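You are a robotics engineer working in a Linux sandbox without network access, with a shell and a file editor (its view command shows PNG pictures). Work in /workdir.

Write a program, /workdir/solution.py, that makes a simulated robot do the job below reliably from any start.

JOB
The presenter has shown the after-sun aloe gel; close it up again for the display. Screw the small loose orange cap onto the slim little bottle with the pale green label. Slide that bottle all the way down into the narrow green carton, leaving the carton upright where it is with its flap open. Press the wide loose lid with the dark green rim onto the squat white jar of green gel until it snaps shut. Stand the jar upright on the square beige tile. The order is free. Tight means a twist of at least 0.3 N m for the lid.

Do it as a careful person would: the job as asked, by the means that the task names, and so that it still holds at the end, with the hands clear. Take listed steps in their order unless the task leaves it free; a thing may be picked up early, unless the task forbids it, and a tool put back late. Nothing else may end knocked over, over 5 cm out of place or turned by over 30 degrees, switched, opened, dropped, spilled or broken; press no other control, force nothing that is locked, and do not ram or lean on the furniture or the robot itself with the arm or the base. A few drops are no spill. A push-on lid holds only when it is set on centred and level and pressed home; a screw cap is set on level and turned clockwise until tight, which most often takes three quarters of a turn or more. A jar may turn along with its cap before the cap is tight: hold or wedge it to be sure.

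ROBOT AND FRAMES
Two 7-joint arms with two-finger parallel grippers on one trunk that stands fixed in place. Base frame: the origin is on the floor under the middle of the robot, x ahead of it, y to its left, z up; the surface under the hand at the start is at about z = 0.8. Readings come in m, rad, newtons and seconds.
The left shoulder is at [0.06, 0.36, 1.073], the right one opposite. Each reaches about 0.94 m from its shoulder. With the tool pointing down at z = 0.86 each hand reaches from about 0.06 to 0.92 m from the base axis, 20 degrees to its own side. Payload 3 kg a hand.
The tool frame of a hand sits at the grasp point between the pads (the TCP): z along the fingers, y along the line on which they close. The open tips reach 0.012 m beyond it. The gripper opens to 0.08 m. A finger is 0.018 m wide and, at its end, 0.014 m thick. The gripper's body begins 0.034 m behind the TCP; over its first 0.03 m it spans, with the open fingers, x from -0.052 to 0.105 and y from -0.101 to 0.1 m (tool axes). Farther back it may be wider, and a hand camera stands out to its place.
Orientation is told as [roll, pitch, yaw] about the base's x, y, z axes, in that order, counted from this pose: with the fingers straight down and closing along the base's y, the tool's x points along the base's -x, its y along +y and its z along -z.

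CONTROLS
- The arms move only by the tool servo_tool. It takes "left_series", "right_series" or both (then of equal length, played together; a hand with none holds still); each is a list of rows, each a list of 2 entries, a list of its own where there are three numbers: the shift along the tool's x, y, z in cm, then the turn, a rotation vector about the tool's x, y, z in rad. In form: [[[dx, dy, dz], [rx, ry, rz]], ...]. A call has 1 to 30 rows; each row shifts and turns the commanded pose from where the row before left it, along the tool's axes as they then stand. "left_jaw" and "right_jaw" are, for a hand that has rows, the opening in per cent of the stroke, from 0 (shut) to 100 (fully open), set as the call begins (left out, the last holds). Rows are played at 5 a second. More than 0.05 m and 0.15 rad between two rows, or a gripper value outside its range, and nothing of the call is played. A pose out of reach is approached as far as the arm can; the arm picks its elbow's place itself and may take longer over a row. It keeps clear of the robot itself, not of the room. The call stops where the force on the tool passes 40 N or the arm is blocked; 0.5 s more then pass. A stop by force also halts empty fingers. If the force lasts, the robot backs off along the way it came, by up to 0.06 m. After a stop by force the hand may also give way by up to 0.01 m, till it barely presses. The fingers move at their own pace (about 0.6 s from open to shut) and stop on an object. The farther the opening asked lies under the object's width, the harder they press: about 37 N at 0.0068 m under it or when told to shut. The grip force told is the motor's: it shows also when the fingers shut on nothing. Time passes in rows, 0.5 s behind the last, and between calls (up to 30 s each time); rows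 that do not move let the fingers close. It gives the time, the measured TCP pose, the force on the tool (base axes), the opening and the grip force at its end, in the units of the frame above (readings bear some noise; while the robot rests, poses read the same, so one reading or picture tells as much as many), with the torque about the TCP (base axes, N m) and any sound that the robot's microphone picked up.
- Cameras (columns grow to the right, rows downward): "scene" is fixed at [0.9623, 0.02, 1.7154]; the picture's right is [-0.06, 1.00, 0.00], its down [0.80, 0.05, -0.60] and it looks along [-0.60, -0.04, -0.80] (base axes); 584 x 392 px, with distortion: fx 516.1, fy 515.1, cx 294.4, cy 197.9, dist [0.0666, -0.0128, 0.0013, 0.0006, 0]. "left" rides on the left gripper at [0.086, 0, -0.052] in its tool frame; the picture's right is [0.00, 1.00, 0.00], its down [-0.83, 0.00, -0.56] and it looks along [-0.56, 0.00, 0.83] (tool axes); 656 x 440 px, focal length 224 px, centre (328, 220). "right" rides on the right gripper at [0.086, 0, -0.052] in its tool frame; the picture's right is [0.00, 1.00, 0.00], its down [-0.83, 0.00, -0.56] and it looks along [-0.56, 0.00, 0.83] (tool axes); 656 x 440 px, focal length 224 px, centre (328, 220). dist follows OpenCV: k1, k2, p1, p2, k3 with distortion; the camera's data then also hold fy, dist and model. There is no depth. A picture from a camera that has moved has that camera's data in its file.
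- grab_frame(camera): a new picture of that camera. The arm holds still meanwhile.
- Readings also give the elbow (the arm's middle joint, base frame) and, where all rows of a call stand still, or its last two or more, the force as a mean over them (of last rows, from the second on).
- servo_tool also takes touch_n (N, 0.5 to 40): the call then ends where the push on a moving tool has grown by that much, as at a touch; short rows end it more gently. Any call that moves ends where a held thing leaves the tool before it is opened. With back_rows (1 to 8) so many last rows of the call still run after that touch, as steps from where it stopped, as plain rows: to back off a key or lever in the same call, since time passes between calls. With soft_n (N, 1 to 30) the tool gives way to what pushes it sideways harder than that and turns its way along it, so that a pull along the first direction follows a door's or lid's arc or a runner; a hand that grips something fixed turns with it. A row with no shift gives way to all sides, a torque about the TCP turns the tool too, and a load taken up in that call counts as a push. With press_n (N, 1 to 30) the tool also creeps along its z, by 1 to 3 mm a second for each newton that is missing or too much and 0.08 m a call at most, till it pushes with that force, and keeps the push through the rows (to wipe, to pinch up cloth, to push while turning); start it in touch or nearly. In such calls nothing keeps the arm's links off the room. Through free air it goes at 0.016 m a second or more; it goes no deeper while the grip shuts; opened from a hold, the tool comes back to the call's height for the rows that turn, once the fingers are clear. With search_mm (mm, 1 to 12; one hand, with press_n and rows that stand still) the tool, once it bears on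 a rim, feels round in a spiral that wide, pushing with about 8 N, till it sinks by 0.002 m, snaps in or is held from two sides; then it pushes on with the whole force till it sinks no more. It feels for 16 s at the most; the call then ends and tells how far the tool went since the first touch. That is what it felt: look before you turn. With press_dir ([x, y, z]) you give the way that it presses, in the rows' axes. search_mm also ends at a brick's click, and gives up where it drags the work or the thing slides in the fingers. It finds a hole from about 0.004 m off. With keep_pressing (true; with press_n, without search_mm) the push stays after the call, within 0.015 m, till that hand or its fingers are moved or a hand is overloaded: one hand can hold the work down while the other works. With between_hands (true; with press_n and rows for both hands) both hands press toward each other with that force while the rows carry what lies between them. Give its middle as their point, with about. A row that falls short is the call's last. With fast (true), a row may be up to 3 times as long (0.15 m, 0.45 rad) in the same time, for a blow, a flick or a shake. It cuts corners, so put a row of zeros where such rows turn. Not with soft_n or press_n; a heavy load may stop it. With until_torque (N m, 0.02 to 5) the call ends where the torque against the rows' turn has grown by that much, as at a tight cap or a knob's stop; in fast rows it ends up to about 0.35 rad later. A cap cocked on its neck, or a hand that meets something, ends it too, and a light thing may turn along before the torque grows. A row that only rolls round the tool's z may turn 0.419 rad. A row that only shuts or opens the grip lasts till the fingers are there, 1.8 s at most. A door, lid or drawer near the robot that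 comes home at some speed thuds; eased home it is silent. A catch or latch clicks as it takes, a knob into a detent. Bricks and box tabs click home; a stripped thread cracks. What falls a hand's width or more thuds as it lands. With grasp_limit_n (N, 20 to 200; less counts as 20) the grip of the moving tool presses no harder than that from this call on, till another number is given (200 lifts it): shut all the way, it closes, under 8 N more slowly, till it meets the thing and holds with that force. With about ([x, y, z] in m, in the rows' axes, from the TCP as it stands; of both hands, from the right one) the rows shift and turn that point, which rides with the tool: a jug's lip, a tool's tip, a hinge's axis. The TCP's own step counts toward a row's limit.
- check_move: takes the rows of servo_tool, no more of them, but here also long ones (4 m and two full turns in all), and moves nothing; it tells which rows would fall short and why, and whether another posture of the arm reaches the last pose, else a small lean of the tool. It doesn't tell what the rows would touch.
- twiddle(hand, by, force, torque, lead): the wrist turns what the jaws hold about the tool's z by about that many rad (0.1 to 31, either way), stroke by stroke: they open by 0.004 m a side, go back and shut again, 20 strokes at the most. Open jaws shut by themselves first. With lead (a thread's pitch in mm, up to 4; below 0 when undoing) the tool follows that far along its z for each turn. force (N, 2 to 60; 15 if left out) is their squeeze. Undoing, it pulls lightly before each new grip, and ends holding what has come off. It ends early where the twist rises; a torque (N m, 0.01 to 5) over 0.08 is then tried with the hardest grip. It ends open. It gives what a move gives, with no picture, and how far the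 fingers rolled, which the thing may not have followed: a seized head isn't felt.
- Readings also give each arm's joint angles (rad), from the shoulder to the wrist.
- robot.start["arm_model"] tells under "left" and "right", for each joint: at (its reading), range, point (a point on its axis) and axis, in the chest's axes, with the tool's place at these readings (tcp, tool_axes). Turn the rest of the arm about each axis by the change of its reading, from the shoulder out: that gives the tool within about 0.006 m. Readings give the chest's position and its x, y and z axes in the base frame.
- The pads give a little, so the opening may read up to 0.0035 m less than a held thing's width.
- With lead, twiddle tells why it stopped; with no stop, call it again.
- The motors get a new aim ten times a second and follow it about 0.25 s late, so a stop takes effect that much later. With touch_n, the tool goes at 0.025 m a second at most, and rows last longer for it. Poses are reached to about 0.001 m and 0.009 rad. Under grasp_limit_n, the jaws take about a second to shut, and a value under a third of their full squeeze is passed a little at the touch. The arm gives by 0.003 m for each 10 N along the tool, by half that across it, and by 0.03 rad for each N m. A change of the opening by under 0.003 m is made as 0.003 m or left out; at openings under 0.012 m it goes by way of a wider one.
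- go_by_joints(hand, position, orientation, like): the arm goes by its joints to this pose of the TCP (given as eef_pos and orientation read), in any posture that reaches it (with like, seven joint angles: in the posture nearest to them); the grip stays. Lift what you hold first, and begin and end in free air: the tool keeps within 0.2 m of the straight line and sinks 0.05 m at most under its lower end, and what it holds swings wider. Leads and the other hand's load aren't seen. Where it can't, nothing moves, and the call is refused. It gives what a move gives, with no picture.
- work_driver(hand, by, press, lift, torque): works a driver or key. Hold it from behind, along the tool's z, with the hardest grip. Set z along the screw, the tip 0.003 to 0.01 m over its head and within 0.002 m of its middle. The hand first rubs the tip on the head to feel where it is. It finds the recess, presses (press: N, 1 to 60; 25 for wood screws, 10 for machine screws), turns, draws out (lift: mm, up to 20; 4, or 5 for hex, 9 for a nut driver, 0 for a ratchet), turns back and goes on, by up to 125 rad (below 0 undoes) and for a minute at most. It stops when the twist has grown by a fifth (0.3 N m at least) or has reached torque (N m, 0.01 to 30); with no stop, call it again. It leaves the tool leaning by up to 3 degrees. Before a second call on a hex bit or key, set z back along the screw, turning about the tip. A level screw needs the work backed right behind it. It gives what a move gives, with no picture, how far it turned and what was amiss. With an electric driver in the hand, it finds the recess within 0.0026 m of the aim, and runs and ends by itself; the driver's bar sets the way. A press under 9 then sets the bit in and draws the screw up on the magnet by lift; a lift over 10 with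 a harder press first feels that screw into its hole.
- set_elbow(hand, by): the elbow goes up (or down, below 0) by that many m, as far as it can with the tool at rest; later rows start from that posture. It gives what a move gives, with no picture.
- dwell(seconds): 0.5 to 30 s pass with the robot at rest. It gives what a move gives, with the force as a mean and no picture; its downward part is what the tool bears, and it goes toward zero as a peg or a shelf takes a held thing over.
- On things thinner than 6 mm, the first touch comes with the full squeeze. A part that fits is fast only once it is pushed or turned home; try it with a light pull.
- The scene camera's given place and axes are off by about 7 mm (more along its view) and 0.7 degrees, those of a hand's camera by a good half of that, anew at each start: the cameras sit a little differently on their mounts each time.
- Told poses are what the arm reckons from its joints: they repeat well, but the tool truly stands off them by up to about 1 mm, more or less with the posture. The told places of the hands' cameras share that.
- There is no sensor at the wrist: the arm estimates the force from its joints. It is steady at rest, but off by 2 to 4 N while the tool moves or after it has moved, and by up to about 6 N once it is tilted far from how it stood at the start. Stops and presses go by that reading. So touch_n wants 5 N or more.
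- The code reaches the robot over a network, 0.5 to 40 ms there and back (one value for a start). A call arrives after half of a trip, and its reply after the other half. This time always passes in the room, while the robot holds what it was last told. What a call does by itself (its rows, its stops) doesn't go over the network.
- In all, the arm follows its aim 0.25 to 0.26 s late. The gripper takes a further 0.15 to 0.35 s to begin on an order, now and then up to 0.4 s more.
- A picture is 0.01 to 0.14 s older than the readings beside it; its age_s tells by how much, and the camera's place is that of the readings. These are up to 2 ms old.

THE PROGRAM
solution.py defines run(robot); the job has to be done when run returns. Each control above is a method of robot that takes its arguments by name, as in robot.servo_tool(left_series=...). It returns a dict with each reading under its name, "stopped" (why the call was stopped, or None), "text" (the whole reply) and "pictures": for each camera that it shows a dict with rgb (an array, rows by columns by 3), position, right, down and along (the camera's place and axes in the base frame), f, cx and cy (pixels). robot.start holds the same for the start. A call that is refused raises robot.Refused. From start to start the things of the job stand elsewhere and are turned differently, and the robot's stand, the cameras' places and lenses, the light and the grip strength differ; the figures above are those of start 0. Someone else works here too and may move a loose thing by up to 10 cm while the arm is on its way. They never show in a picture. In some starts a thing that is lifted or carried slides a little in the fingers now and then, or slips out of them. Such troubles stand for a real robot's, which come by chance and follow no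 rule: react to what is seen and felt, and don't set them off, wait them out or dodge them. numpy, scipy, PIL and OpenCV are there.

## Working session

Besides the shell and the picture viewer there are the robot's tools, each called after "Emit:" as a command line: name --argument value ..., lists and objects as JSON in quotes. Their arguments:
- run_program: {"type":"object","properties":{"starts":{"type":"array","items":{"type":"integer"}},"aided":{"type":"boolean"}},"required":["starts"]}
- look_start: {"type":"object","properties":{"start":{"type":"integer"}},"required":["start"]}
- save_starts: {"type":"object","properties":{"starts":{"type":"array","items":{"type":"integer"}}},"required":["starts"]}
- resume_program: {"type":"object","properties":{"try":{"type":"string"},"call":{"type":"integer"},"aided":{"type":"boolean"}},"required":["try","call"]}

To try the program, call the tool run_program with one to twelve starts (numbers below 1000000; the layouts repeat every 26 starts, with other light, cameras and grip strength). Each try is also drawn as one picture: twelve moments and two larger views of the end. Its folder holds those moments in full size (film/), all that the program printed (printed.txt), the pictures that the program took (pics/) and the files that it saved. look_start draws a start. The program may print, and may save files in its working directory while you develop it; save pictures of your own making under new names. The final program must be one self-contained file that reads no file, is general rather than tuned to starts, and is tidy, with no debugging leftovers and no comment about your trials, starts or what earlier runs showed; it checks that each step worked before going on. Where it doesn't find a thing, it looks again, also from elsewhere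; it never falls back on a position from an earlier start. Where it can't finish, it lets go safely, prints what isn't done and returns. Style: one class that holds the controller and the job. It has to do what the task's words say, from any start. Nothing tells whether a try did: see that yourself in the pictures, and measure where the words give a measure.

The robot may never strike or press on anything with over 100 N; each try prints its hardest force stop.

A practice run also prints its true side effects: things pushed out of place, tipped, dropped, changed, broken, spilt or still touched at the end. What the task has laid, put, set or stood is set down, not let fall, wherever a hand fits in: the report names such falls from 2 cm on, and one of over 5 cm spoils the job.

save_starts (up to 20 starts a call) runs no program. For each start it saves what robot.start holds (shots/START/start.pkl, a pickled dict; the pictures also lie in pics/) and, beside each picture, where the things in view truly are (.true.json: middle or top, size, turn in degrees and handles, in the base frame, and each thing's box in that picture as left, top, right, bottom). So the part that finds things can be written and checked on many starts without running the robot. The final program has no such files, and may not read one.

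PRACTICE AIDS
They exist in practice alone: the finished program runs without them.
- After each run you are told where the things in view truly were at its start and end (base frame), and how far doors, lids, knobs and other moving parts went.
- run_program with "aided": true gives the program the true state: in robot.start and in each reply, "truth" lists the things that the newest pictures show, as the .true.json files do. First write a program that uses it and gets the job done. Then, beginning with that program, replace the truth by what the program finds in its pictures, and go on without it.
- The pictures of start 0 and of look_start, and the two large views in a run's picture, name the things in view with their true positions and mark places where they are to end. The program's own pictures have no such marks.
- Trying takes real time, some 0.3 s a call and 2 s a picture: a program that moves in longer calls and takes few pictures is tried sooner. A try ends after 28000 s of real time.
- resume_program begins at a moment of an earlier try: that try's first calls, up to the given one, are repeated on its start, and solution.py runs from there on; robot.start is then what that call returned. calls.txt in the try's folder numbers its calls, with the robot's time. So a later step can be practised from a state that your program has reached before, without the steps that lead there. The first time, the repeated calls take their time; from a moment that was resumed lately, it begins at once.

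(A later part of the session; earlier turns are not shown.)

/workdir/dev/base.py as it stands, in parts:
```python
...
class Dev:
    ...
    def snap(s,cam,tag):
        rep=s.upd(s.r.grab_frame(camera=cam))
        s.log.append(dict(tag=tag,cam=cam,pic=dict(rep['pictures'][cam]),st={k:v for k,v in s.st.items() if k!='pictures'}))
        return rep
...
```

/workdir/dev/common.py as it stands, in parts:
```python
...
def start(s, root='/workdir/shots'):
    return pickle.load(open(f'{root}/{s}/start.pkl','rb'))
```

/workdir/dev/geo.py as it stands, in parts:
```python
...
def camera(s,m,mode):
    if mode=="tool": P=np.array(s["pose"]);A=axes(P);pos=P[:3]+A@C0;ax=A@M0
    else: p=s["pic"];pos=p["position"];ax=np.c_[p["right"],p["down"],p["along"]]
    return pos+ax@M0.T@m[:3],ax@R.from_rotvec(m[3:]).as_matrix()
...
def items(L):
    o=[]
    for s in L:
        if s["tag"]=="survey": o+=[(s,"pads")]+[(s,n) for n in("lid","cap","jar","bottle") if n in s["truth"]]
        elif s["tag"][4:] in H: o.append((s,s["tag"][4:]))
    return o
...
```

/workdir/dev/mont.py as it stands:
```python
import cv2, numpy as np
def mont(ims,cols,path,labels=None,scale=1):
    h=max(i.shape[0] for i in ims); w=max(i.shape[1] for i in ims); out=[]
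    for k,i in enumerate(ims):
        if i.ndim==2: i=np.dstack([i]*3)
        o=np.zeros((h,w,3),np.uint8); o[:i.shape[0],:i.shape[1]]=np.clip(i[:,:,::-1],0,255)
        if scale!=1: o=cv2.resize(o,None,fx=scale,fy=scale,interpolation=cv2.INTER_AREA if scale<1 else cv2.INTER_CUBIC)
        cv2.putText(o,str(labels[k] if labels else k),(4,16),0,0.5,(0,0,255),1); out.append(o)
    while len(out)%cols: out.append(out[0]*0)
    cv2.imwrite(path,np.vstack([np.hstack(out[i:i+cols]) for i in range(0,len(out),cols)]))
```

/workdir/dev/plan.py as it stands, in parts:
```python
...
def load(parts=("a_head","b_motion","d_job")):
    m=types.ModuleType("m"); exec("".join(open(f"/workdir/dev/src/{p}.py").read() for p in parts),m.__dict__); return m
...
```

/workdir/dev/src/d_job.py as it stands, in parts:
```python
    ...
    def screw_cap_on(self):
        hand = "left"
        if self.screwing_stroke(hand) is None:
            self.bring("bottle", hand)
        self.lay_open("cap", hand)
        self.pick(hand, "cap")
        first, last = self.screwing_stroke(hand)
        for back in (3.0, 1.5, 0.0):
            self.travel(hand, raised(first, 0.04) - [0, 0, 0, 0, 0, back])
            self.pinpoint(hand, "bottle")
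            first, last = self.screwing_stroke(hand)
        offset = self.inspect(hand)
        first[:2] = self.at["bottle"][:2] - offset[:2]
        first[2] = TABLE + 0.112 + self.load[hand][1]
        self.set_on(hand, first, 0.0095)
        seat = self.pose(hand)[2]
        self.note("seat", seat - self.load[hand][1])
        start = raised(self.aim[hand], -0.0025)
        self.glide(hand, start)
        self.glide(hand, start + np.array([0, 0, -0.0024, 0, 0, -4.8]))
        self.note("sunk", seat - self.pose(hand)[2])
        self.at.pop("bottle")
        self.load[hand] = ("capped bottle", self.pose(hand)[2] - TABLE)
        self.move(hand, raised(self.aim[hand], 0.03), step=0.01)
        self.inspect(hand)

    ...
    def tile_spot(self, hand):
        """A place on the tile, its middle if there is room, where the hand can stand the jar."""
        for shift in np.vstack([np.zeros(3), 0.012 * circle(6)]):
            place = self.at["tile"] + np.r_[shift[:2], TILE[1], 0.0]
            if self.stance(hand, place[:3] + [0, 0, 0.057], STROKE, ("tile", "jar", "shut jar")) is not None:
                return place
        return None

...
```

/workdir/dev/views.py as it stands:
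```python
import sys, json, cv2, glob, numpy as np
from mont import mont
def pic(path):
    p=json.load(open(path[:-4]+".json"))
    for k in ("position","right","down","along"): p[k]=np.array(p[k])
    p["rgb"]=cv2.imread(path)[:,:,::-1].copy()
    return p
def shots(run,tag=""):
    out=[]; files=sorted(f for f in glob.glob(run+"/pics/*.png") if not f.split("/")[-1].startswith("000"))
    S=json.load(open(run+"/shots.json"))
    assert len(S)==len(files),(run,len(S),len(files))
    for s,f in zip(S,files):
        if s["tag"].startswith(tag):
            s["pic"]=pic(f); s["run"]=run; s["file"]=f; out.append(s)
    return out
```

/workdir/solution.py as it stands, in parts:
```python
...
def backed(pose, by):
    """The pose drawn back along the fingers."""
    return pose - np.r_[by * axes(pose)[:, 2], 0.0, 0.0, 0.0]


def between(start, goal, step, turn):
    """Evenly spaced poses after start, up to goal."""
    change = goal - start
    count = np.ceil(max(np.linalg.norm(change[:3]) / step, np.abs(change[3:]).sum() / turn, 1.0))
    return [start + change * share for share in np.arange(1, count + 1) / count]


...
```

```bash
cd /workdir/dev && mkdir -p old && cp -r src old/src_aided && cat > src/a_head.py <<'E'
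from types import SimpleNamespace

import cv2
import numpy as np
from scipy.ndimage import binary_opening, map_coordinates
from scipy.optimize import least_squares
from scipy.spatial.transform import Rotation

HANDS = ("left", "right")
OTHER = {"left": "right", "right": "left"}
SIDE = {"left": 1.0, "right": -1.0}
DOWN = np.diag([-1.0, 1.0, -1.0])
STILL = [[0.0, 0.0, 0.0], [0.0, 0.0, 0.0]]
STROKE = 0.08
TIP = 0.012
TABLE = 0.8

# Radius and height of the round things.
ROUND = {"cap": (0.012, 0.016), "bottle": (0.015, 0.122), "capped bottle": (0.015, 0.126),
         "lid": (0.036, 0.0095), "jar": (0.032, 0.049), "shut jar": (0.036, 0.053)}
# Height of the TCP over the thing's foot, the width gripped there and the opening to come with.
GRIP = {"cap": (0.0142, 0.024, 0.044), "bottle": (0.121, 0.0175, 0.044),
        "capped bottle": (0.124, 0.024, 0.044), "lid": (0.0142, 0.072, 0.08),
        "jar": (0.035, 0.064, 0.08), "shut jar": (0.05, 0.072, 0.08)}
CARTON = (0.020, 0.023, 0.136)
TILE = (0.06, 0.012)
LEANS = (-0.45, -0.3, -0.15, 0.15, 0.3)
# The hand and the wrist without the fingers: low and high corners of boxes in the tool frame.
HAND_BOXES = [[-0.026, -0.104, -0.125, 0.026, 0.104, -0.034],
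              [-0.053, -0.018, -0.088, 0.0, 0.018, -0.048],
              [0.0, -0.016, -0.105, 0.108, 0.016, -0.05],
              [-0.047, -0.047, -0.31, 0.047, 0.047, -0.11],
              [-0.03, -0.097, -0.168, 0.03, 0.097, -0.11]]

# A hand camera's place and axes as built, in the hand's frame (the base's axes when it points down).
MOUNT = (DOWN @ [0.0864, 0.0, -0.0521], DOWN @ [[0, -0.8269, -0.5623], [1, 0, 0], [0, -0.5623, 0.8269]])
# Ranges of log(red / green), log(blue / green) and log(green), each less the cloth's.
COLOURS = {"cloth": ((-0.03, 0.03), (-0.03, 0.03), (-0.9, 0.6)),
           "beige": ((0.06, 0.14), (-0.12, -0.02), (-0.7, 0.5)),
           "orange": ((0.0, 0.35), (-1.5, -0.38), (-1.1, 0.6)),
           "teal": ((-1.2, -0.28), (0.03, 0.35), (-2.5, -0.3)),
           "white": ((-0.24, -0.07), (0.0, 0.2), (-0.7, 0.7)),
           "pale": ((-0.27, -0.1), (-0.3, -0.08), (-0.8, 0.7)),
           "deep": ((-0.5, -0.16), (-0.4, 0.08), (-3.0, -0.35))}
COLOUR_SLACK = (0.025, 0.03, 0.15)
# Mixes of red, green and blue in which a part is brighter than what is around it.
ORANGE, GREEN, LIGHT, DARK = (1, 0, -1), (-1, 2, -1), (0.5, 0.3, 0.2), (-0.5, -0.3, -0.2)


def turn_of(pose):
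    """The rotation of a pose [x, y, z, roll, pitch, yaw], a hand's or a thing's."""
    return Rotation.from_euler("xyz", pose[..., 3:]).as_matrix()


def axes(pose):
    """The tool's axes, as columns."""
    return turn_of(pose) @ DOWN


def placed(points, pose):
    """Points of a thing's own frame where they are at its pose, or at each of several."""
    return points @ np.swapaxes(turn_of(pose), -1, -2) + pose[..., None, :3]


def raised(pose, by):
    return pose + np.array([0.0, 0.0, by, 0.0, 0.0, 0.0])


def backed(pose, by):
    """The pose drawn back along the fingers."""
    return pose - np.r_[by * axes(pose)[:, 2], 0.0, 0.0, 0.0]


def between(start, goal, step, turn):
    """Evenly spaced poses after start, up to goal."""
    change = goal - start
    count = np.ceil(max(np.linalg.norm(change[:3]) / step, np.abs(change[3:]).sum() / turn, 1.0))
    return [start + change * share for share in np.arange(1, count + 1) / count]


def circle(count):
    angle = np.linspace(0.0, 2 * np.pi, count, endpoint=False)
    return np.c_[np.cos(angle), np.sin(angle), np.zeros(count)]


def drum(radius, *heights, count=36):
    return np.vstack([radius * circle(count) + [0, 0, z] for z in heights])


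def block(low, high, counts=(2, 2, 2)):
    """A grid of points that fills a box."""
    return np.stack(np.meshgrid(*map(np.linspace, low, high, counts)), -1).reshape(-1, 3)


def finger_boxes(gap):
    return [[-0.0105, min(s * gap / 2, s * (gap / 2 + thick)), back, 0.0105, max(s * gap / 2, s * (gap / 2 + thick)), front]
            for s in (-1, 1) for thick, back, front in ((0.016, -0.014, TIP), (0.029, -0.036, -0.014))]


# A surface is a row [point, normal] for each of its samples.

def facing(points, normal):
    return np.c_[points, np.broadcast_to(normal, points.shape)]


def wall(radius, low, high):
    return facing(drum(radius, *np.linspace(low, high, 3), count=12), drum(1.0, 0, 0, 0, count=12))


def disc(inner, outer, height, up=1.0):
    return facing(np.vstack([drum(inner, height, count=6), drum(outer, height, count=10)]), [0, 0, up])


def panel(low, high):
    return facing(block(low, high, (4, 4, 1)), [0, 0, 1.0])


def carton_walls(low, high):
    return np.vstack([facing(block(np.r_[side - along, low], np.r_[side + along, high], counts), np.r_[np.sign(side), 0])
                      for s in (-1, 1) for side, along, counts in (
                          (np.array([s * CARTON[0], 0]), [0, 0.019], (1, 3, 3)),
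                          (np.array([0, s * CARTON[1]]), [0.016, 0], (3, 1, 3)))])


def lid_surfaces(foot):
    return [("white", disc(0.008, 0.022, foot + 0.008)),
            ("teal", np.vstack([disc(0.03, 0.032, foot + 0.009), wall(0.035, foot + 0.003, foot + 0.006)]))]


def cap_surface(foot):
    return "orange", np.vstack([disc(0.003, 0.008, foot + 0.016), disc(0.003, 0.008, foot, -1.0),
                                wall(0.011, foot + 0.003, foot + 0.013)])


def lid_outlines(foot):
    return [(DARK, facing(drum(0.0347, foot, foot + 0.0081), 0.0)), (LIGHT, facing(drum(0.0259, foot + 0.0077), [0, 0, 1.0]))]


BODY = [("pale", wall(0.014, 0.03, 0.078)), ("white", np.vstack([wall(0.014, 0.006, 0.018), wall(0.014, 0.088, 0.096)]))]
BOX = [("pale", carton_walls(0.025, 0.128)), ("pale", panel([0.025, -0.018, 0.139], [0.054, 0.018, 0.139]))]
# The coloured surfaces by which each thing is known. The middle of the first is the one to look for.
SURFACES = {
    "cap": [cap_surface(0.0)],
    "bottle": BODY + [("deep", disc(0.001, 0.003, 0.122)), ("orange", disc(0.0105, 0.0105, 0.1055))],
    "capped bottle": [cap_surface(0.11)] + BODY,
    "lid": lid_surfaces(0.0),
    "jar": [("deep", disc(0.006, 0.016, 0.04)), ("white", np.vstack([wall(0.031, 0.012, 0.044), disc(0.031, 0.031, 0.049)]))],
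    "shut jar": lid_surfaces(0.0445) + [("white", wall(0.031, 0.008, 0.028))],
    "carton": [("deep", panel([-0.012, -0.015, 0.136], [0.012, 0.015, 0.136]))] + BOX,
    "full carton": [("orange", disc(0.002, 0.005, 0.128))] + BOX,
    "tile": [("beige", panel([-0.035, -0.055, 0.012], [0.055, 0.055, 0.012])),
             ("white", panel([-0.057, -0.055, 0.012], [-0.044, 0.055, 0.012]))],
}
LABEL = (GREEN, facing(drum(0.0153, 0.0245, 0.084), 0.0))
OPENING = (DARK, facing(block([-0.0177, -0.0208, 0.136], [0.0177, 0.0208, 0.136], (2, 2, 1)), 0.0))
PADS = [block([-0.009, s * 0.04, -0.0095], [0.0102, s * 0.0492, 0.0046]) for s in (-1, 1)]
# Convex parts with a clear outline. A corner counts unless its normal is turned from the camera.
OUTLINES = {
    "cap": [(ORANGE, facing(drum(0.0115, 0.0, 0.0153), 0.0))],
    "bottle": [LABEL, (DARK, facing(drum(0.00756, 0.122), [0, 0, 1.0])), (ORANGE, facing(drum(0.0119, 0.1048, 0.1066), 0.0))],
    "capped bottle": [LABEL, (ORANGE, facing(drum(0.0117, 0.105, 0.1255), 0.0))],
    "lid": lid_outlines(0.0),
    "jar": [(DARK, facing(drum(0.03045, 0.049), circle(36)))],
    "shut jar": lid_outlines(0.0445),
    "carton": [OPENING],
    "full carton": [OPENING],
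    "tile": [(ORANGE, facing(block([-0.04, -0.06, 0.012], [0.06, 0.06, 0.012], (2, 2, 1)), 0.0))],
    "pads": [(DARK, facing(pad - MOUNT[0], pad * [0, 1, 0] * (np.abs(pad) < 0.045))) for pad in PADS],
}


class AloeGelJob:
    def __init__(self, robot):
        self.robot = robot
        self.now = dict(robot.start)
        self.aim = {hand: self.pose(hand) for hand in HANDS}
        self.gap = {hand: STROKE for hand in HANDS}
        self.load = {hand: None for hand in HANDS}
        self.mount = {hand: MOUNT for hand in HANDS}
        self.at = {}
        self.clutter = np.zeros((0, 3))
        self.heard = ""
        self.chance = np.random.default_rng(0)

E
cat > src/c_vision.py <<'E'

    # ---- Seeing ----

    def look(self, hand):
        """A new picture of the hand's camera, sorted by colours, with the hand and its load masked."""
        reply = self.robot.grab_frame(camera=hand)
        picture = reply["pictures"][hand]
        rgb = np.asarray(picture["rgb"], np.float32)
        light = np.log(cv2.GaussianBlur(rgb, (0, 0), 0.8) + 12)
        tone = light - light[..., 1:2] * np.float32([1, 0, 1])
        tone = tone[..., [0, 2, 1]]
        some = tone[:280:4, ::4].reshape(-1, 3)
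        cloth = some[(np.abs(some[:, 0] - 0.2) < 0.15) & (np.abs(some[:, 1] + 0.175) < 0.175) & (some[:, 2] > 4.4)]
        tone -= np.median(cloth if len(cloth) else some, axis=0)
        view = SimpleNamespace(hand=hand, pose=self.pose(hand), focal=picture["f"], rgb=cv2.GaussianBlur(rgb, (0, 0), 0.6),
                               centre=np.array([picture["cx"], picture["cy"]]) - 0.5, colour={},
                               free=np.zeros(rgb.shape[:2], np.uint8))
        for name, ranges in COLOURS.items():
            beyond = (tone - np.clip(tone, *np.float32(ranges).T)) / np.float32(COLOUR_SLACK)
            view.colour[name] = np.exp(-0.5 * np.einsum("ijk,ijk->ij", beyond, beyond))
        view.free[3:395, 3:-3] = 1
        return view

    def eye(self, view):
        return placed(self.mount[view.hand][0], view.pose)[0]

    def project(self, view, points):
        local = (points - self.eye(view)) @ (turn_of(view.pose) @ self.mount[view.hand][1])
        return view.focal * local[..., :2] / np.maximum(local[..., 2:], 1e-3) + view.centre

    @staticmethod
    def pixels(image, at):
        """The image's values at these points, those of its border beyond it."""
        at = np.clip(at + 0.5, 0, np.array(image.shape[::-1]) - 1).astype(int)
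        return image[at[..., 1], at[..., 0]]

    def without(self, view, *solids):
        """The view with the outlines of these convex solids masked."""
        view = SimpleNamespace(**{**vars(view), "free": view.free.copy()})
        for points in solids:
            outline = cv2.convexHull(np.clip(self.project(view, points), -3000, 3000).round().astype(np.int32))
            cv2.fillConvexPoly(view.free, outline, 0)
            cv2.polylines(view.free, [outline], True, 0, 4)
        return view

    def likeness(self, views, name, places):
        """How well, from 0 to 1, the thing's colours are seen at each place in its two best views."""
        scores = []
        for view in views:
            logs, parts, shown, turned = 0.0, 0.0, 0.0, 0.0
            eye = np.einsum("ni,nij->nj", self.eye(view) - places[:, :3], turn_of(places))
            for colour, surface in SURFACES[name]:
                ray = eye[:, None] - surface[:, :3]
                weight = np.maximum((ray * surface[:, 3:]).sum(2) / np.linalg.norm(ray, axis=2) - 0.1, 0.0)
                at = self.project(view, placed(surface[:, :3], places))
                seen = weight * self.pixels(view.free, at)
                share = (seen * self.pixels(view.colour[colour], at)).sum(1) / (seen.sum(1) + 1e-9)
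                count = np.minimum(seen.sum(1), 1.0)
                logs, parts = logs + count * np.log(share + 0.02), parts + count
                shown, turned = shown + seen.sum(1), turned + weight.sum(1)
            scores.append(np.exp(logs / (parts + 1e-9)) * np.minimum(shown / (0.6 * turned + 1e-9), 1.0))
        return np.sort(scores, axis=0)[-2:].mean(axis=0)

    def edges(self, view, name, place, reach):
        """Points on the thing's outlines, their normals in the picture, the edges found along these and their strength."""
        found = [np.zeros((0, 7))]
        for mix, corners in OUTLINES[name]:
            at = self.project(view, placed(corners[:, :3], place))
            shown = ((self.eye(view) - place[:3]) @ turn_of(place) - corners[:, :3]) * corners[:, 3:]
            ring = cv2.convexHull(at.astype(np.float32), returnPoints=False)[:, 0]
            points, normals = [np.zeros((0, 3))], [np.zeros((0, 2))]
            for a, b in zip(ring, np.roll(ring, -1)):
                length = np.linalg.norm(at[b] - at[a])
                if 0.3 < length < 1000 and max(shown[a].sum(), shown[b].sum()) >= 0:
                    shares = (np.arange(1 + length // 3)[:, None] + 0.5) / (1 + length // 3)
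                    points.append(corners[a, :3] + shares * (corners[b] - corners[a])[:3])
                    normals.append(np.ones_like(shares) * (at[b] - at[a])[::-1] * [1, -1] / length)
            points, normals = np.vstack(points), np.vstack(normals)
            at = self.project(view, placed(points, place))
            steps = np.arange(-reach - 1, reach + 1.1, 0.5)
            line = at[:, None] + steps[:, None] * normals[:, None]
            profile = sum(map_coordinates(view.rgb[..., k], [line[..., 1], line[..., 0]], order=1) * mix[k] for k in range(3))
            drop, steps = np.maximum(profile[:, :-2] - profile[:, 2:], 1e-3), steps[1:-1]
            peak = np.argmax(drop * np.exp(-0.5 * (steps / reach) ** 2), axis=1)
            near = drop ** 2 * (np.abs(np.arange(len(steps)) - peak[:, None]) <= 2)
            edge = (at * normals).sum(1) + near @ steps / near.sum(1)
            strength = np.clip(np.sqrt(near.max(1)) / 16 - 0.2, 0.0, 1.0)
            found.append(np.c_[points, normals, edge, strength][self.pixels(view.free, at) > 0])
        return np.vstack(found)

    def fit(self, views, name, place, spread):
        """Fits the outlines to the edges; gives the place and the share of them that edges bear out."""
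        free = np.diag(spread)[np.flatnonzero(spread)]
        step = np.zeros(len(free))

        def misses(step):
            return np.concatenate([(self.project(view, placed(edge[:, :3], place + step @ free)) * edge[:, 3:5]).sum(1) - edge[:, 5]
                                   for view, edge in zip(views, edges)])

        for reach in (5.0, 3.0, 2.0):
            edges = [self.edges(view, name, place + step @ free, reach) for view in views]
            strength = np.vstack(edges)[:, 6]
            step = least_squares(lambda step: np.r_[misses(step) * strength, 2 * step], step, loss="cauchy", ftol=1e-4).x
        return place + step @ free, (strength * np.exp(-0.5 * misses(step) ** 2)).sum() / (len(strength) + 1)

    def calibrate(self, hand, views):
        """Works out how the camera sits on its mount from where it sees the open finger pads."""
        self.mount[hand] = MOUNT
        views = [SimpleNamespace(**{**vars(view), "pose": np.zeros(6), "free": np.ones_like(view.free)}) for view in views]
        edge = self.edges(views[0], "pads", np.r_[MOUNT[0], 0, 0, 0], 2.0)
        shifts = MOUNT[0] + block([-0.012] * 3, [0.012] * 3, (25, 25, 25))
        at = self.project(views[0], edge[:, :3] + shifts[:, None])
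        contrast = sum(np.clip(self.pixels(grey, at + 2 * edge[:, 3:5]) - self.pixels(grey, at - 2 * edge[:, 3:5]), 0, 0.6)
                       for grey in (np.log(view.rgb.mean(axis=2) + 20) for view in views))
        place, support = self.fit(views, "pads", np.r_[shifts[contrast.sum(1).argmax()], 0, 0, 0], [0.004] * 3 + [0.004] * 3)
        self.mount[hand] = (MOUNT[0] - (place[:3] - MOUNT[0]) @ turn_of(place), turn_of(place).T @ MOUNT[1])
        return support

    def search(self, views, name, spots, foot=TABLE, pitch=0.0):
        """The likeliest place of the thing near the spots, for one way in which it may rest."""
        colour, surface = SURFACES[name][0]
        key = np.array([0.0, 0.0, surface[:, 2].mean()])
        spots = np.c_[spots[:, :2], np.full(len(spots), foot + key[2] * np.cos(pitch))]
        spots = spots[np.any([self.pixels(view.colour[colour] * view.free, self.project(view, spots)) > 0.4 for view in views], axis=0)]
        if not len(spots):
            return None
        turns = bool(pitch % np.pi) or name not in ROUND
        tries = np.c_[self.chance.choice(spots, min(len(spots) * (1 + 11 * turns), 3000)), np.zeros((min(len(spots) * (1 + 11 * turns), 3000), 3))]
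        tries[:, 4], tries[:, 5] = pitch, turns * self.chance.uniform(-np.pi, np.pi, len(tries))
        for scatter in (0.006, 0.004, 0.002, 0.001, 0.0):
            places = np.c_[tries[:, :3] - turn_of(tries) @ key, tries[:, 3:]]
            order = np.argsort(-self.likeness(views, name, places))[:40]
            best = tries[order]
            tries = np.vstack([best, np.repeat(best, 6, axis=0) + self.chance.normal(size=(6 * len(best), 6)) * scatter * [1, 1, 0, 0, 0, 30 * turns]])
        return places[order[0]]
E
cat > vt.py <<'E'
import sys, glob, time, importlib.util, numpy as np, cv2
from views import *
src="".join(open("src/"+f).read() for f in ("a_head.py","b_motion.py","c_vision.py"))
open("vmod.py","w").write(src)
import vmod; from vmod import *
class Fake:
    def __init__(s): s.start={h+k:[0,0,0] for h in HANDS for k in("_eef_pos","_orientation")}
    def grab_frame(s,camera): return {"pictures":{camera:s.pic}}
class V(AloeGelJob):
    def __init__(s): s.P={h:np.zeros(6) for h in HANDS}; s.O={}; super().__init__(Fake())
    def pose(s,h): return s.P[h].copy()
    def opening(s,h): return s.O[h]
    def view(s,shot):
        s.robot.pic=shot["pic"]; h=shot["cam"]; s.P[h]=np.array(shot["pose"]); s.O[h]=shot["opening"]; v=s.look(h); v.shot=shot; return v
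    def fingers(s,v): return s.without(v,*[placed(block(b[:3],b[3:])@DOWN,v.pose) for b in finger_boxes(v.shot["opening"])])
def true(shot,n):
    t=shot["truth"][{"capped bottle":"bottle","shut jar":"jar","full carton":"carton"}.get(n,n)]
    return np.array([*t["centre"][:2],t["foot_top_z"][0],0,0,np.radians(t["yaw"]+90)])
RUNS=sorted(glob.glob("/workdir/runs/009*")+glob.glob("/workdir/runs/010*"))
E
cat > t2.py <<'E'
from vt import *
grid=block([.25,-.52,0],[.9,.52,0],(163,261,1)); T={}
for r in RUNS:
    S=shots(r,"survey"); j=V(); t=time.time(); vs=[j.view(s) for s in S]; T.setdefault("look",[]).append(time.time()-t)
    t=time.time(); sup=[j.calibrate(h,[v for v in vs if v.hand==h]) for h in HANDS]; T.setdefault("cal",[]).append(time.time()-t)
    vs=[j.fingers(v) for v in vs]; line=r[-6:]+" cal %.2f %.2f"%tuple(sup)
    for n in ("tile","carton","bottle","jar","lid","cap"):
        t=time.time(); p=j.search(vs,n,grid); T.setdefault(n,[]).append(time.time()-t); tr=true(S[-1],n)
        q,s=j.fit(vs,n,p,[.004,.004,0,0,0,0 if n in ROUND else .1]); lk=j.likeness(vs,n,np.array([p,q]))
        far=j.search(vs,n,grid[np.linalg.norm(grid[:,:2]-tr[:2],axis=1)>(.12 if n=="tile" else .05)])
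        fl=0 if far is None or np.linalg.norm(far[:2]-tr[:2])<.02 else j.likeness(vs,n,far[None])[0]
        line+=" |%s %.0f>%.1f L%.2f S%.2f f%.2f"%(n[:3],1e3*np.linalg.norm((p-tr)[:2]),1e3*np.linalg.norm((q-tr)[:2]),lk[1],s,fl)
        if n not in ROUND: line+=" a%.0f"%np.degrees((q[5]-tr[5]+np.pi)%(2*np.pi)-np.pi)
    print(line,flush=True)
print({k:round(np.mean(v),2) for k,v in T.items()})
E
python - <<'E'
import json,glob
p=json.load(open(sorted(glob.glob("/workdir/runs/010_start1054/pics/*.json"))[-1])); print({k:p[k] for k in p if k not in("right","down","along")})
import pickle
for s in range(0,8): 
    st=pickle.load(open(f"/workdir/shots/{s}/start.pkl","rb")); print([(c,st["pictures"][c]["f"],st["pictures"][c]["cx"],st["pictures"][c]["cy"]) for c in ("left","right")])
E
python t2.py
```

```text
{'position': [0.2996, -0.1095, 0.9607], 'f': 224.5, 'cx': 328.0, 'cy': 220.0, 'age_s': 0.042}
[('left', 224.5, 328.0, 220.0), ('right', 224.5, 328.0, 220.0)]
[('left', 224.5, 328.0, 220.0), ('right', 224.5, 328.0, 220.0)]
[('left', 224.5, 328.0, 220.0), ('right', 224.5, 328.0, 220.0)]
[('left', 224.5, 328.0, 220.0), ('right', 224.5, 328.0, 220.0)]
[('left', 224.5, 328.0, 220.0), ('right', 224.5, 328.0, 220.0)]
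[('left', 224.5, 328.0, 220.0), ('right', 224.5, 328.0, 220.0)]
[('left', 224.5, 328.0, 220.0), ('right', 224.5, 328.0, 220.0)]
[('left', 224.5, 328.0, 220.0), ('right', 224.5, 328.0, 220.0)]
start0 cal 0.95 0.94 |til 3>2.0 L0.81 S0.30 f0.59 a1 |car 2>0.8 L0.99 S0.91 f0.41 a-0 |bot 1>0.9 L0.55 S0.48 f0.28 |jar 1>0.9 L1.02 S0.84 f0.38 |lid 1>1.1 L0.94 S0.95 f0.50 |cap 1>0.6 L1.02 S0.91 f0.60
start1 cal 0.88 0.92 |til 0>2.5 L1.02 S0.42 f0.49 a-0 |car 5>0.3 L0.99 S0.83 f0.76 a-0 |bot 2>0.8 L0.44 S0.47 f0.27 |jar 2>0.6 L0.99 S0.55 f0.38 |lid 2>0.4 L0.86 S0.90 f0.49 |cap 1>0.8 L1.01 S0.83 f0.54
tart10 cal 0.95 0.93 |til 2>2.5 L0.92 S0.28 f0.53 a0 |car 1>0.1 L1.02 S0.85 f0.68 a0 |bot 3>0.6 L0.43 S0.49 f0.21 |jar 1>1.1 L0.99 S0.78 f0.38 |lid 1>0.6 L0.94 S0.89 f0.56 |cap 1>0.5 L1.00 S0.81 f0.36
tart11 cal 0.95 0.91 |til 3>2.4 L0.98 S0.35 f0.48 a0 |car 4>1.1 L0.98 S0.71 f0.66 a-1 |bot 503>500.4 L0.45 S0.18 f0.52 |jar 0>3.1 L1.01 S0.76 f0.42 |lid 5>1.8 L0.95 S0.80 f0.44 |cap 4>3.0 L0.93 S0.66 f0.42
start2 cal 0.94 0.92 |til 4>2.9 L1.02 S0.42 f0.57 a-0 |car 3>0.5 L0.92 S0.75 f0.34 a-0 |bot 3>0.9 L0.46 S0.40 f0.30 |jar 1>0.6 L1.01 S0.67 f0.42 |lid 1>0.7 L0.93 S0.85 f0.45 |cap 2>0.7 L1.00 S0.78 f0.65
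start4 cal 0.94 0.96 |til 1>1.0 L0.98 S0.54 f0.44 a1 |car 3>1.0 L0.99 S0.97 f0.60 a1 |bot 1>1.3 L0.58 S0.62 f0.25 |jar 1>1.4 L1.01 S0.96 f0.38 |lid 3>2.4 L0.90 S0.93 f0.29 |cap 0>1.6 L1.02 S0.96 f0.56
start8 cal 0.93 0.96 |til 2>1.1 L1.02 S0.50 f0.61 a-0 |car 2>0.2 L0.98 S0.87 f0.62 a0 |bot 1>0.5 L0.53 S0.48 f0.40 |jar 0>1.2 L0.99 S0.67 f0.46 |lid 1>1.3 L0.84 S0.92 f0.51 |cap 1>1.1 L1.02 S0.81 f0.31
start9 cal 0.95 0.90 |til 2>5.7 L0.97 S0.27 f0.56 a-0 |car 4>0.9 L0.97 S0.72 f0.49 a0 |bot 2>1.0 L0.45 S0.38 f0.26 |jar 2>0.6 L0.93 S0.56 f0.38 |lid 4>1.4 L0.85 S0.65 f0.51 |cap 4>2.7 L1.00 S0.73 f0.61
rt1052 cal 0.89 0.90 |til 2>1.7 L1.02 S0.41 f0.54 a-0 |car 4>1.0 L0.98 S0.91 f0.41 a-0 |bot 1>1.1 L0.69 S0.51 f0.53 |jar 1>1.3 L1.01 S0.86 f0.35 |lid 3>1.1 L0.97 S0.88 f0.46 |cap 2>1.6 L1.01 S0.90 f0.63
rt1053 cal 0.95 0.87 |til 6>4.9 L1.02 S0.40 f0.50 a-0 |car 3>1.9 L0.99 S0.83 f0.52 a0 |bot 1>1.2 L0.61 S0.41 f0.49 |jar 0>1.4 L1.02 S0.83 f0.39 |lid 2>1.4 L0.95 S0.78 f0.51 |cap 1>0.7 L1.00 S0.75 f0.63
rt1054 cal 0.94 0.92 |til 4>4.7 L1.02 S0.39 f0.57 a0 |car 1>1.3 L1.00 S0.72 f0.73 a0 |bot 2>2.1 L0.56 S0.54 f0.56 |jar 2>2.1 L1.01 S0.80 f0.40 |lid 2>2.5 L0.96 S0.82 f0.50 |cap 2>1.9 L1.02 S0.78 f0.45
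rt1055 cal 0.92 0.94 |til 3>1.4 L1.01 S0.48 f0.52 a0 |car 2>1.7 L1.00 S0.57 f0.75 a-0 |bot 3>1.0 L0.50 S0.48 f0.34 |jar 1>1.6 L0.97 S0.66 f0.40 |lid 2>1.3 L0.93 S0.72 f0.49 |cap 1>0.5 L1.02 S0.65 f0.48
rt1056 cal 0.95 0.93 |til 3>4.4 L1.02 S0.36 f0.51 a0 |car 3>1.3 L0.99 S0.87 f0.86 a-0 |bot 3>1.7 L0.55 S0.57 f0.29 |jar 3>2.5 L1.02 S0.90 f0.43 |lid 2>1.9 L0.96 S0.97 f0.51 |cap 4>2.9 L1.02 S0.93 f0.46
rt1057 cal 0.92 0.95 |til 5>4.2 L1.02 S0.49 f0.45 a1 |car 3>0.3 L0.99 S0.90 f0.51 a-0 |bot 1>0.7 L0.56 S0.58 f0.34 |jar 1>1.0 L1.01 S0.82 f0.40 |lid 2>1.1 L0.93 S0.94 f0.53 |cap 2>1.0 L1.02 S0.91 f0.61
rt1058 cal 0.95 0.96 |til 3>2.4 L1.02 S0.40 f0.49 a0 |car 1>1.0 L1.01 S0.81 f0.55 a-0 |bot 2>1.3 L0.65 S0.42 f0.26 |jar 2>0.8 L0.98 S0.62 f0.41 |lid 3>1.3 L0.91 S0.81 f0.59 |cap 2>1.6 L1.02 S0.51 f0.44
rt1059 cal 0.95 0.94 |til 1>3.4 L0.99 S0.46 f0.52 a-0 |car 4>0.7 L0.99 S0.60 f0.51 a-0 |bot 1>1.2 L0.64 S0.46 f0.35 |jar 3>2.4 L1.02 S0.70 f0.41 |lid 3>0.7 L0.92 S0.73 f0.50 |cap 3>1.5 L1.01 S0.67 f0.46
rt1060 cal 0.93 0.92 |til 2>4.6 L1.01 S0.35 f0.47 a0 |car 4>1.5 L1.00 S0.83 f0.49 a-0 |bot 1>1.5 L0.68 S0.58 f0.20 |jar 2>2.0 L1.01 S0.78 f0.51 |lid 1>2.0 L0.93 S0.73 f0.50 |cap 3>1.5 L1.01 S0.80 f0.53
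rt1061 cal 0.93 0.96 |til 3>4.8 L1.02 S0.42 f0.54 a-0 |car 3>0.8 L1.02 S0.95 f0.51 a1 |bot 1>1.2 L0.65 S0.58 f0.31 |jar 1>0.9 L1.01 S0.86 f0.44 |lid 1>1.7 L0.98 S0.88 f0.56 |cap 3>1.2 L1.02 S0.91 f0.60
{'look': np.float64(0.1), 'cal': np.float64(0.57), 'tile': np.float64(0.19), 'carton': np.float64(0.31), 'bottle': np.float64(0.37), 'jar': np.float64(0.25), 'lid': np.float64(0.28), 'cap': np.float64(0.09)}
```

```bash
cd /workdir/dev && cat > t3.py <<'E'
from vt import *
ims=[]
COL={"cloth":(90,70,50),"beige":(200,120,120),"orange":(255,128,0),"teal":(0,200,255),"white":(255,255,255),"pale":(160,255,80),"deep":(0,90,0)}
def classes(v): return np.clip(sum(v.colour[k][...,None]*np.array(c,np.float32) for k,c in COL.items()),0,255)
for r in (RUNS[3],RUNS[10],RUNS[1]):
    S=shots(r,"survey"); j=V(); vs=[j.view(s) for s in S]; [j.calibrate(h,[v for v in vs if v.hand==h]) for h in HANDS]
    tr=true(S[-1],"bottle")
    for f in (lambda v:v.shot["pic"]["rgb"],classes):
        for v in (vs[0],vs[1],vs[3]):
            c=j.project(v,placed(np.array([[0,0,.07]]),tr))[0]
            ims.append(cv2.resize(cv2.getRectSubPix(f(v).astype(np.uint8),(100,80),tuple(c)),None,fx=3,fy=3,interpolation=cv2.INTER_CUBIC))
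mont(ims,6,"v/a.png"); a=cv2.imread("v/a.png")
b=np.hstack([vs[1].rgb,classes(vs[1]),classes(vs[2])]).astype(np.uint8)[:,:,::-1]; b=cv2.resize(b,(1800,402))
cv2.imwrite("v/a.png",np.vstack([a,b]))
E
python t3.py
```

```text
(no output)
```

View /workdir/dev/v/a.png

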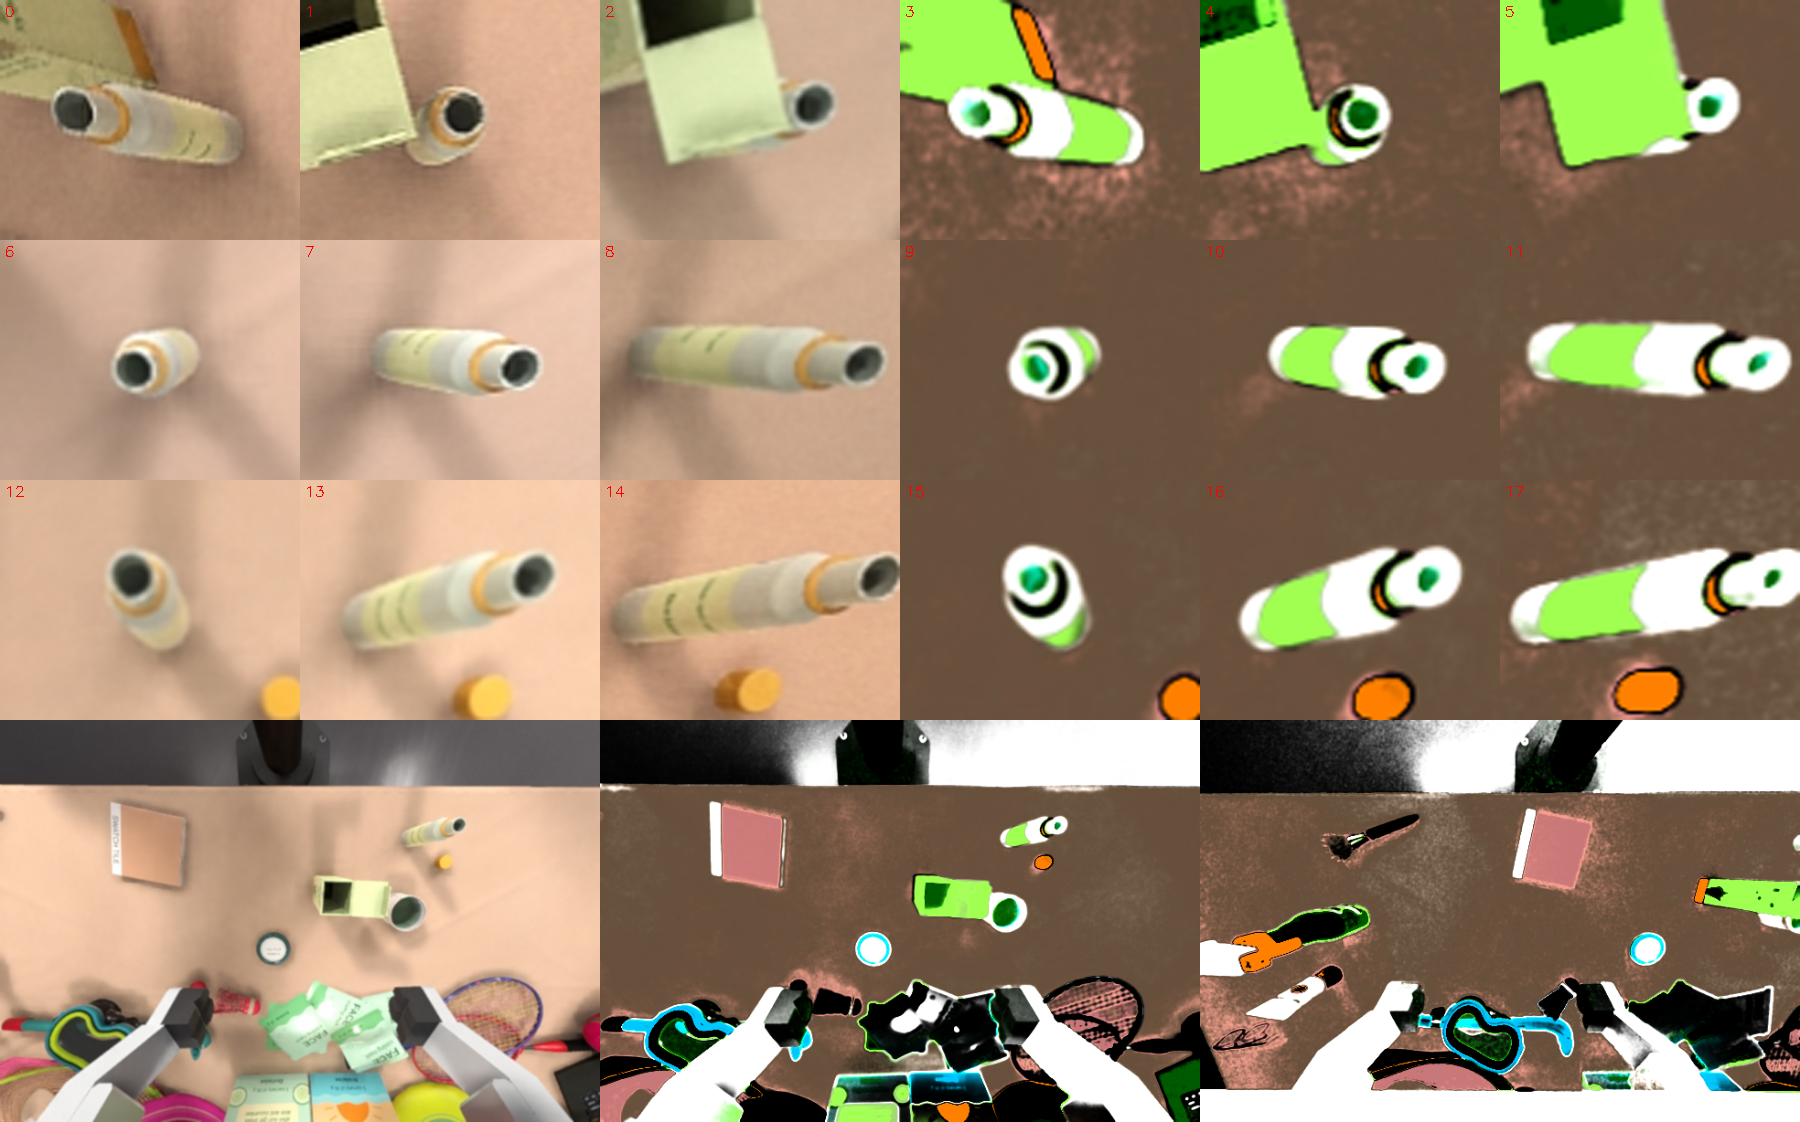

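```bash
cd /workdir/dev && cat > t3.py <<'E'
from vt import *
prof={};cols=[]
for r in RUNS:
    A=shots(r); S=[s for s in A if s["tag"]=="survey"]; j=V(); vs=[j.view(s) for s in S]; [j.calibrate(h,[v for v in vs if v.hand==h]) for h in HANDS]
    for v in vs:
        tr=true(v.shot,"bottle") if "bottle" in v.shot["truth"] else None
        if tr is None: continue
        d=(j.eye(v)-tr[:3])*[1,1,0]
        if np.linalg.norm(d)<.15: continue
        d/=np.linalg.norm(d); l=np.log(v.rgb+12); ref=np.median(l[100:250:4,::4].reshape(-1,3),0)
        for z in range(2,122,2):
            rr=.015 if z<97 else .0119 if z<107 else .0087
            p=j.project(v,tr[:3]+d*rr+[0,0,z/1e3])
            if 3<p[0]<650 and 3<p[1]<280: c=l[int(p[1]+.5),int(p[0]+.5)]-ref; prof.setdefault(z,[]).append([c[0]-c[1],c[2]-c[1],c[1]])
print(" ".join("%d:%.2f,%.2f"%(z,*np.median(v,0)[:2]) for z,v in prof.items()))
print(np.percentile(prof[104],[10,50,90],axis=0).round(2))
E
python t3.py
```

```text
2:-0.02,-0.01 4:-0.04,-0.01 6:-0.07,-0.01 8:-0.10,-0.01 10:-0.10,-0.01 12:-0.11,-0.01 14:-0.11,-0.01 16:-0.11,-0.01 18:-0.11,-0.01 20:-0.12,-0.01 22:-0.12,-0.03 24:-0.12,-0.06 26:-0.13,-0.10 28:-0.13,-0.13 30:-0.13,-0.16 32:-0.13,-0.17 34:-0.14,-0.17 36:-0.14,-0.17 38:-0.14,-0.17 40:-0.14,-0.18 42:-0.14,-0.18 44:-0.14,-0.17 46:-0.14,-0.17 48:-0.14,-0.16 50:-0.14,-0.16 52:-0.14,-0.16 54:-0.14,-0.16 56:-0.14,-0.16 58:-0.15,-0.17 60:-0.16,-0.17 62:-0.16,-0.17 64:-0.15,-0.17 66:-0.15,-0.16 68:-0.15,-0.16 70:-0.15,-0.16 72:-0.15,-0.15 74:-0.15,-0.11 76:-0.15,-0.05 78:-0.15,-0.01 80:-0.15,0.02 82:-0.14,0.02 84:-0.15,0.02 86:-0.15,0.02 88:-0.15,0.02 90:-0.15,0.03 92:-0.15,0.03 94:-0.16,0.04 96:-0.17,0.04 98:-0.18,0.05 100:-0.17,0.05 102:-0.17,0.04 104:-0.13,-0.01 106:-0.02,-0.18 108:-0.06,-0.12 110:-0.12,-0.02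 112:-0.14,0.01 114:-0.14,0.01 116:-0.14,0.02 118:-0.14,0.02 120:-0.15,0.03
[[-0.18 -0.26 -0.19]
 [-0.13 -0.01  0.03]
 [ 0.01  0.05  0.13]]
```

```bash
cd /workdir/dev && cat >> vt.py <<'E'
def setup(r):
    A=shots(r); j=V(); vs=[j.view(s) for s in A if s["tag"]=="survey"]
    for h in HANDS: j.calibrate(h,[v for v in vs if v.hand==h])
    return j,A,vs
E
cat > t3.py <<'E'
from vt import *
import pickle
D={}
for r in RUNS:
    j,A,vs=setup(r); seen=set()
    for s in A:
        t=s["tag"]
        if t in("pin bottle","held capped bottle","held cap","held lid","held shut jar","pin cap","pin lid") and (t not in seen):
            seen.add(t); v=j.fingers(j.view(s)); v.colour=None; v.shot=None; v.rgb=v.rgb.astype(np.float16); n=t.split(" ",1)[1]
            if n=="capped bottle" and s["truth"]["bottle"]["tilt"]>0: continue
            p=true(s,n); base={"capped bottle":"bottle","shut jar":"jar"}.get(n,n); tt=s["truth"][base]; p[2]=tt["centre"][2]-tt["size"][2]/2 if t[0]=="h" else .8
            if t=="pin bottle": v=j.without(v,placed(drum(.012,0,.016),true(s,"cap")))
            D.setdefault(t,[]).append((j,v,p))
def tune(tag,mix,x0,normal=0.):
    x=np.array(x0,float); mk=lambda x: facing(drum(x[0],x[1],x[2]) if len(x)==3 else drum(x[0],x[1]),normal)
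    for it in range(4):
        OUTLINES["t"]=[(mix,mk(x))]; E=[]
        for j,v,p in D[tag]:
            v2=SimpleNamespace(**{**vars(v),"rgb":v.rgb.astype(np.float32)}); E.append(j.edges(v2,"t",p,3.))
        def res(y):
            out=[]
            for (j,v,p),e in zip(D[tag],E):
                P=e[:,:3].copy(); P[:,:2]*=y[0]/x[0]; P[:,2]=y[1]+((P[:,2]-x[1])*(y[2]-y[1])/(x[2]-x[1]) if len(x)==3 else 0)
                out.append(((j.project(v,placed(P,p))*e[:,3:5]).sum(1)-e[:,5])*e[:,6])
            return np.r_[np.concatenate(out),(y-x)*300]
        f=least_squares(res,x,loss="cauchy",x_scale=1e-3); x=f.x
    print(tag,mix,(x*1e3).round(2),"med",np.median(np.abs(f.fun)).round(2),"str",np.vstack(E)[:,6].mean().round(2),len(E))
for mix in (GREEN,(0,1,-1),(-.5,1.5,-1),(0,2,-2)):
    tune("pin bottle",mix,[.015,.0245,.075]); tune("held capped bottle",mix,[.015,.0245,.075])
tune("pin bottle",ORANGE,[.0119,.105,.107]); tune("pin bottle",DARK,[.0075,.122])
tune("held capped bottle",ORANGE,[.0117,.106,.1255]); tune("held capped bottle",ORANGE,[.0117,.110,.1255])
for t in("held cap","pin cap"): tune(t,ORANGE,[.0117,0,.0153])
for t in("held lid","pin lid"): tune(t,DARK,[.035,0,.008]); tune(t,LIGHT,[.026,.008])
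tune("held shut jar",DARK,[.035,0.0445,.053]); tune("held shut jar",LIGHT,[.026,.052])
E
python t3.py
```

```text
pin bottle (-1, 2, -1) [15.29 25.84 74.06] med 0.09 str 0.31 17
held capped bottle (-1, 2, -1) [15.22 24.03 79.82] med 0.08 str 0.29 14
pin bottle (0, 1, -1) [15.32 26.22 73.58] med 0.02 str 0.23 17
held capped bottle (0, 1, -1) [15.28 24.32 80.56] med 0.02 str 0.16 14
pin bottle (-0.5, 1.5, -1) [15.29 25.97 73.32] med 0.04 str 0.26 17
held capped bottle (-0.5, 1.5, -1) [15.24 24.14 79.57] med 0.03 str 0.21 14
pin bottle (0, 2, -2) [15.33 26.22 74.02] med 0.08 str 0.48 17
held capped bottle (0, 2, -2) [15.25 24.25 82.32] med 0.09 str 0.42 14
pin bottle (1, 0, -1) [ 11.84 105.07 106.59] med 0.07 str 0.59 17
pin bottle (-0.5, -0.3, -0.2) [  7.64 122.21] med 0.31 str 1.0 17
held capped bottle (1, 0, -1) [ 11.76 104.33 125.35] med 0.55 str 0.85 14
held capped bottle (1, 0, -1) [ 12.28 110.51 125.07] med 0.53 str 0.9 14
held cap (1, 0, -1) [11.53  0.13 15.47] med 0.44 str 0.87 17
pin cap (1, 0, -1) [11.81  0.77 15.42] med 0.42 str 0.95 17
held lid (-0.5, -0.3, -0.2) [34.78  0.63  8.73] med 0.55 str 0.82 14
held lid (0.5, 0.3, 0.2) [25.71  8.09] med 0.84 str 1.0 14
pin lid (-0.5, -0.3, -0.2) [34.75 -0.2   8.35] med 0.59 str 0.92 14
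pin lid (0.5, 0.3, 0.2) [25.91  7.68] med 0.68 str 1.0 14
held shut jar (-0.5, -0.3, -0.2) [34.79 43.84 51.98] med 0.72 str 0.94 11
held shut jar (0.5, 0.3, 0.2) [25.68 51.32] med 0.76 str 1.0 11
```

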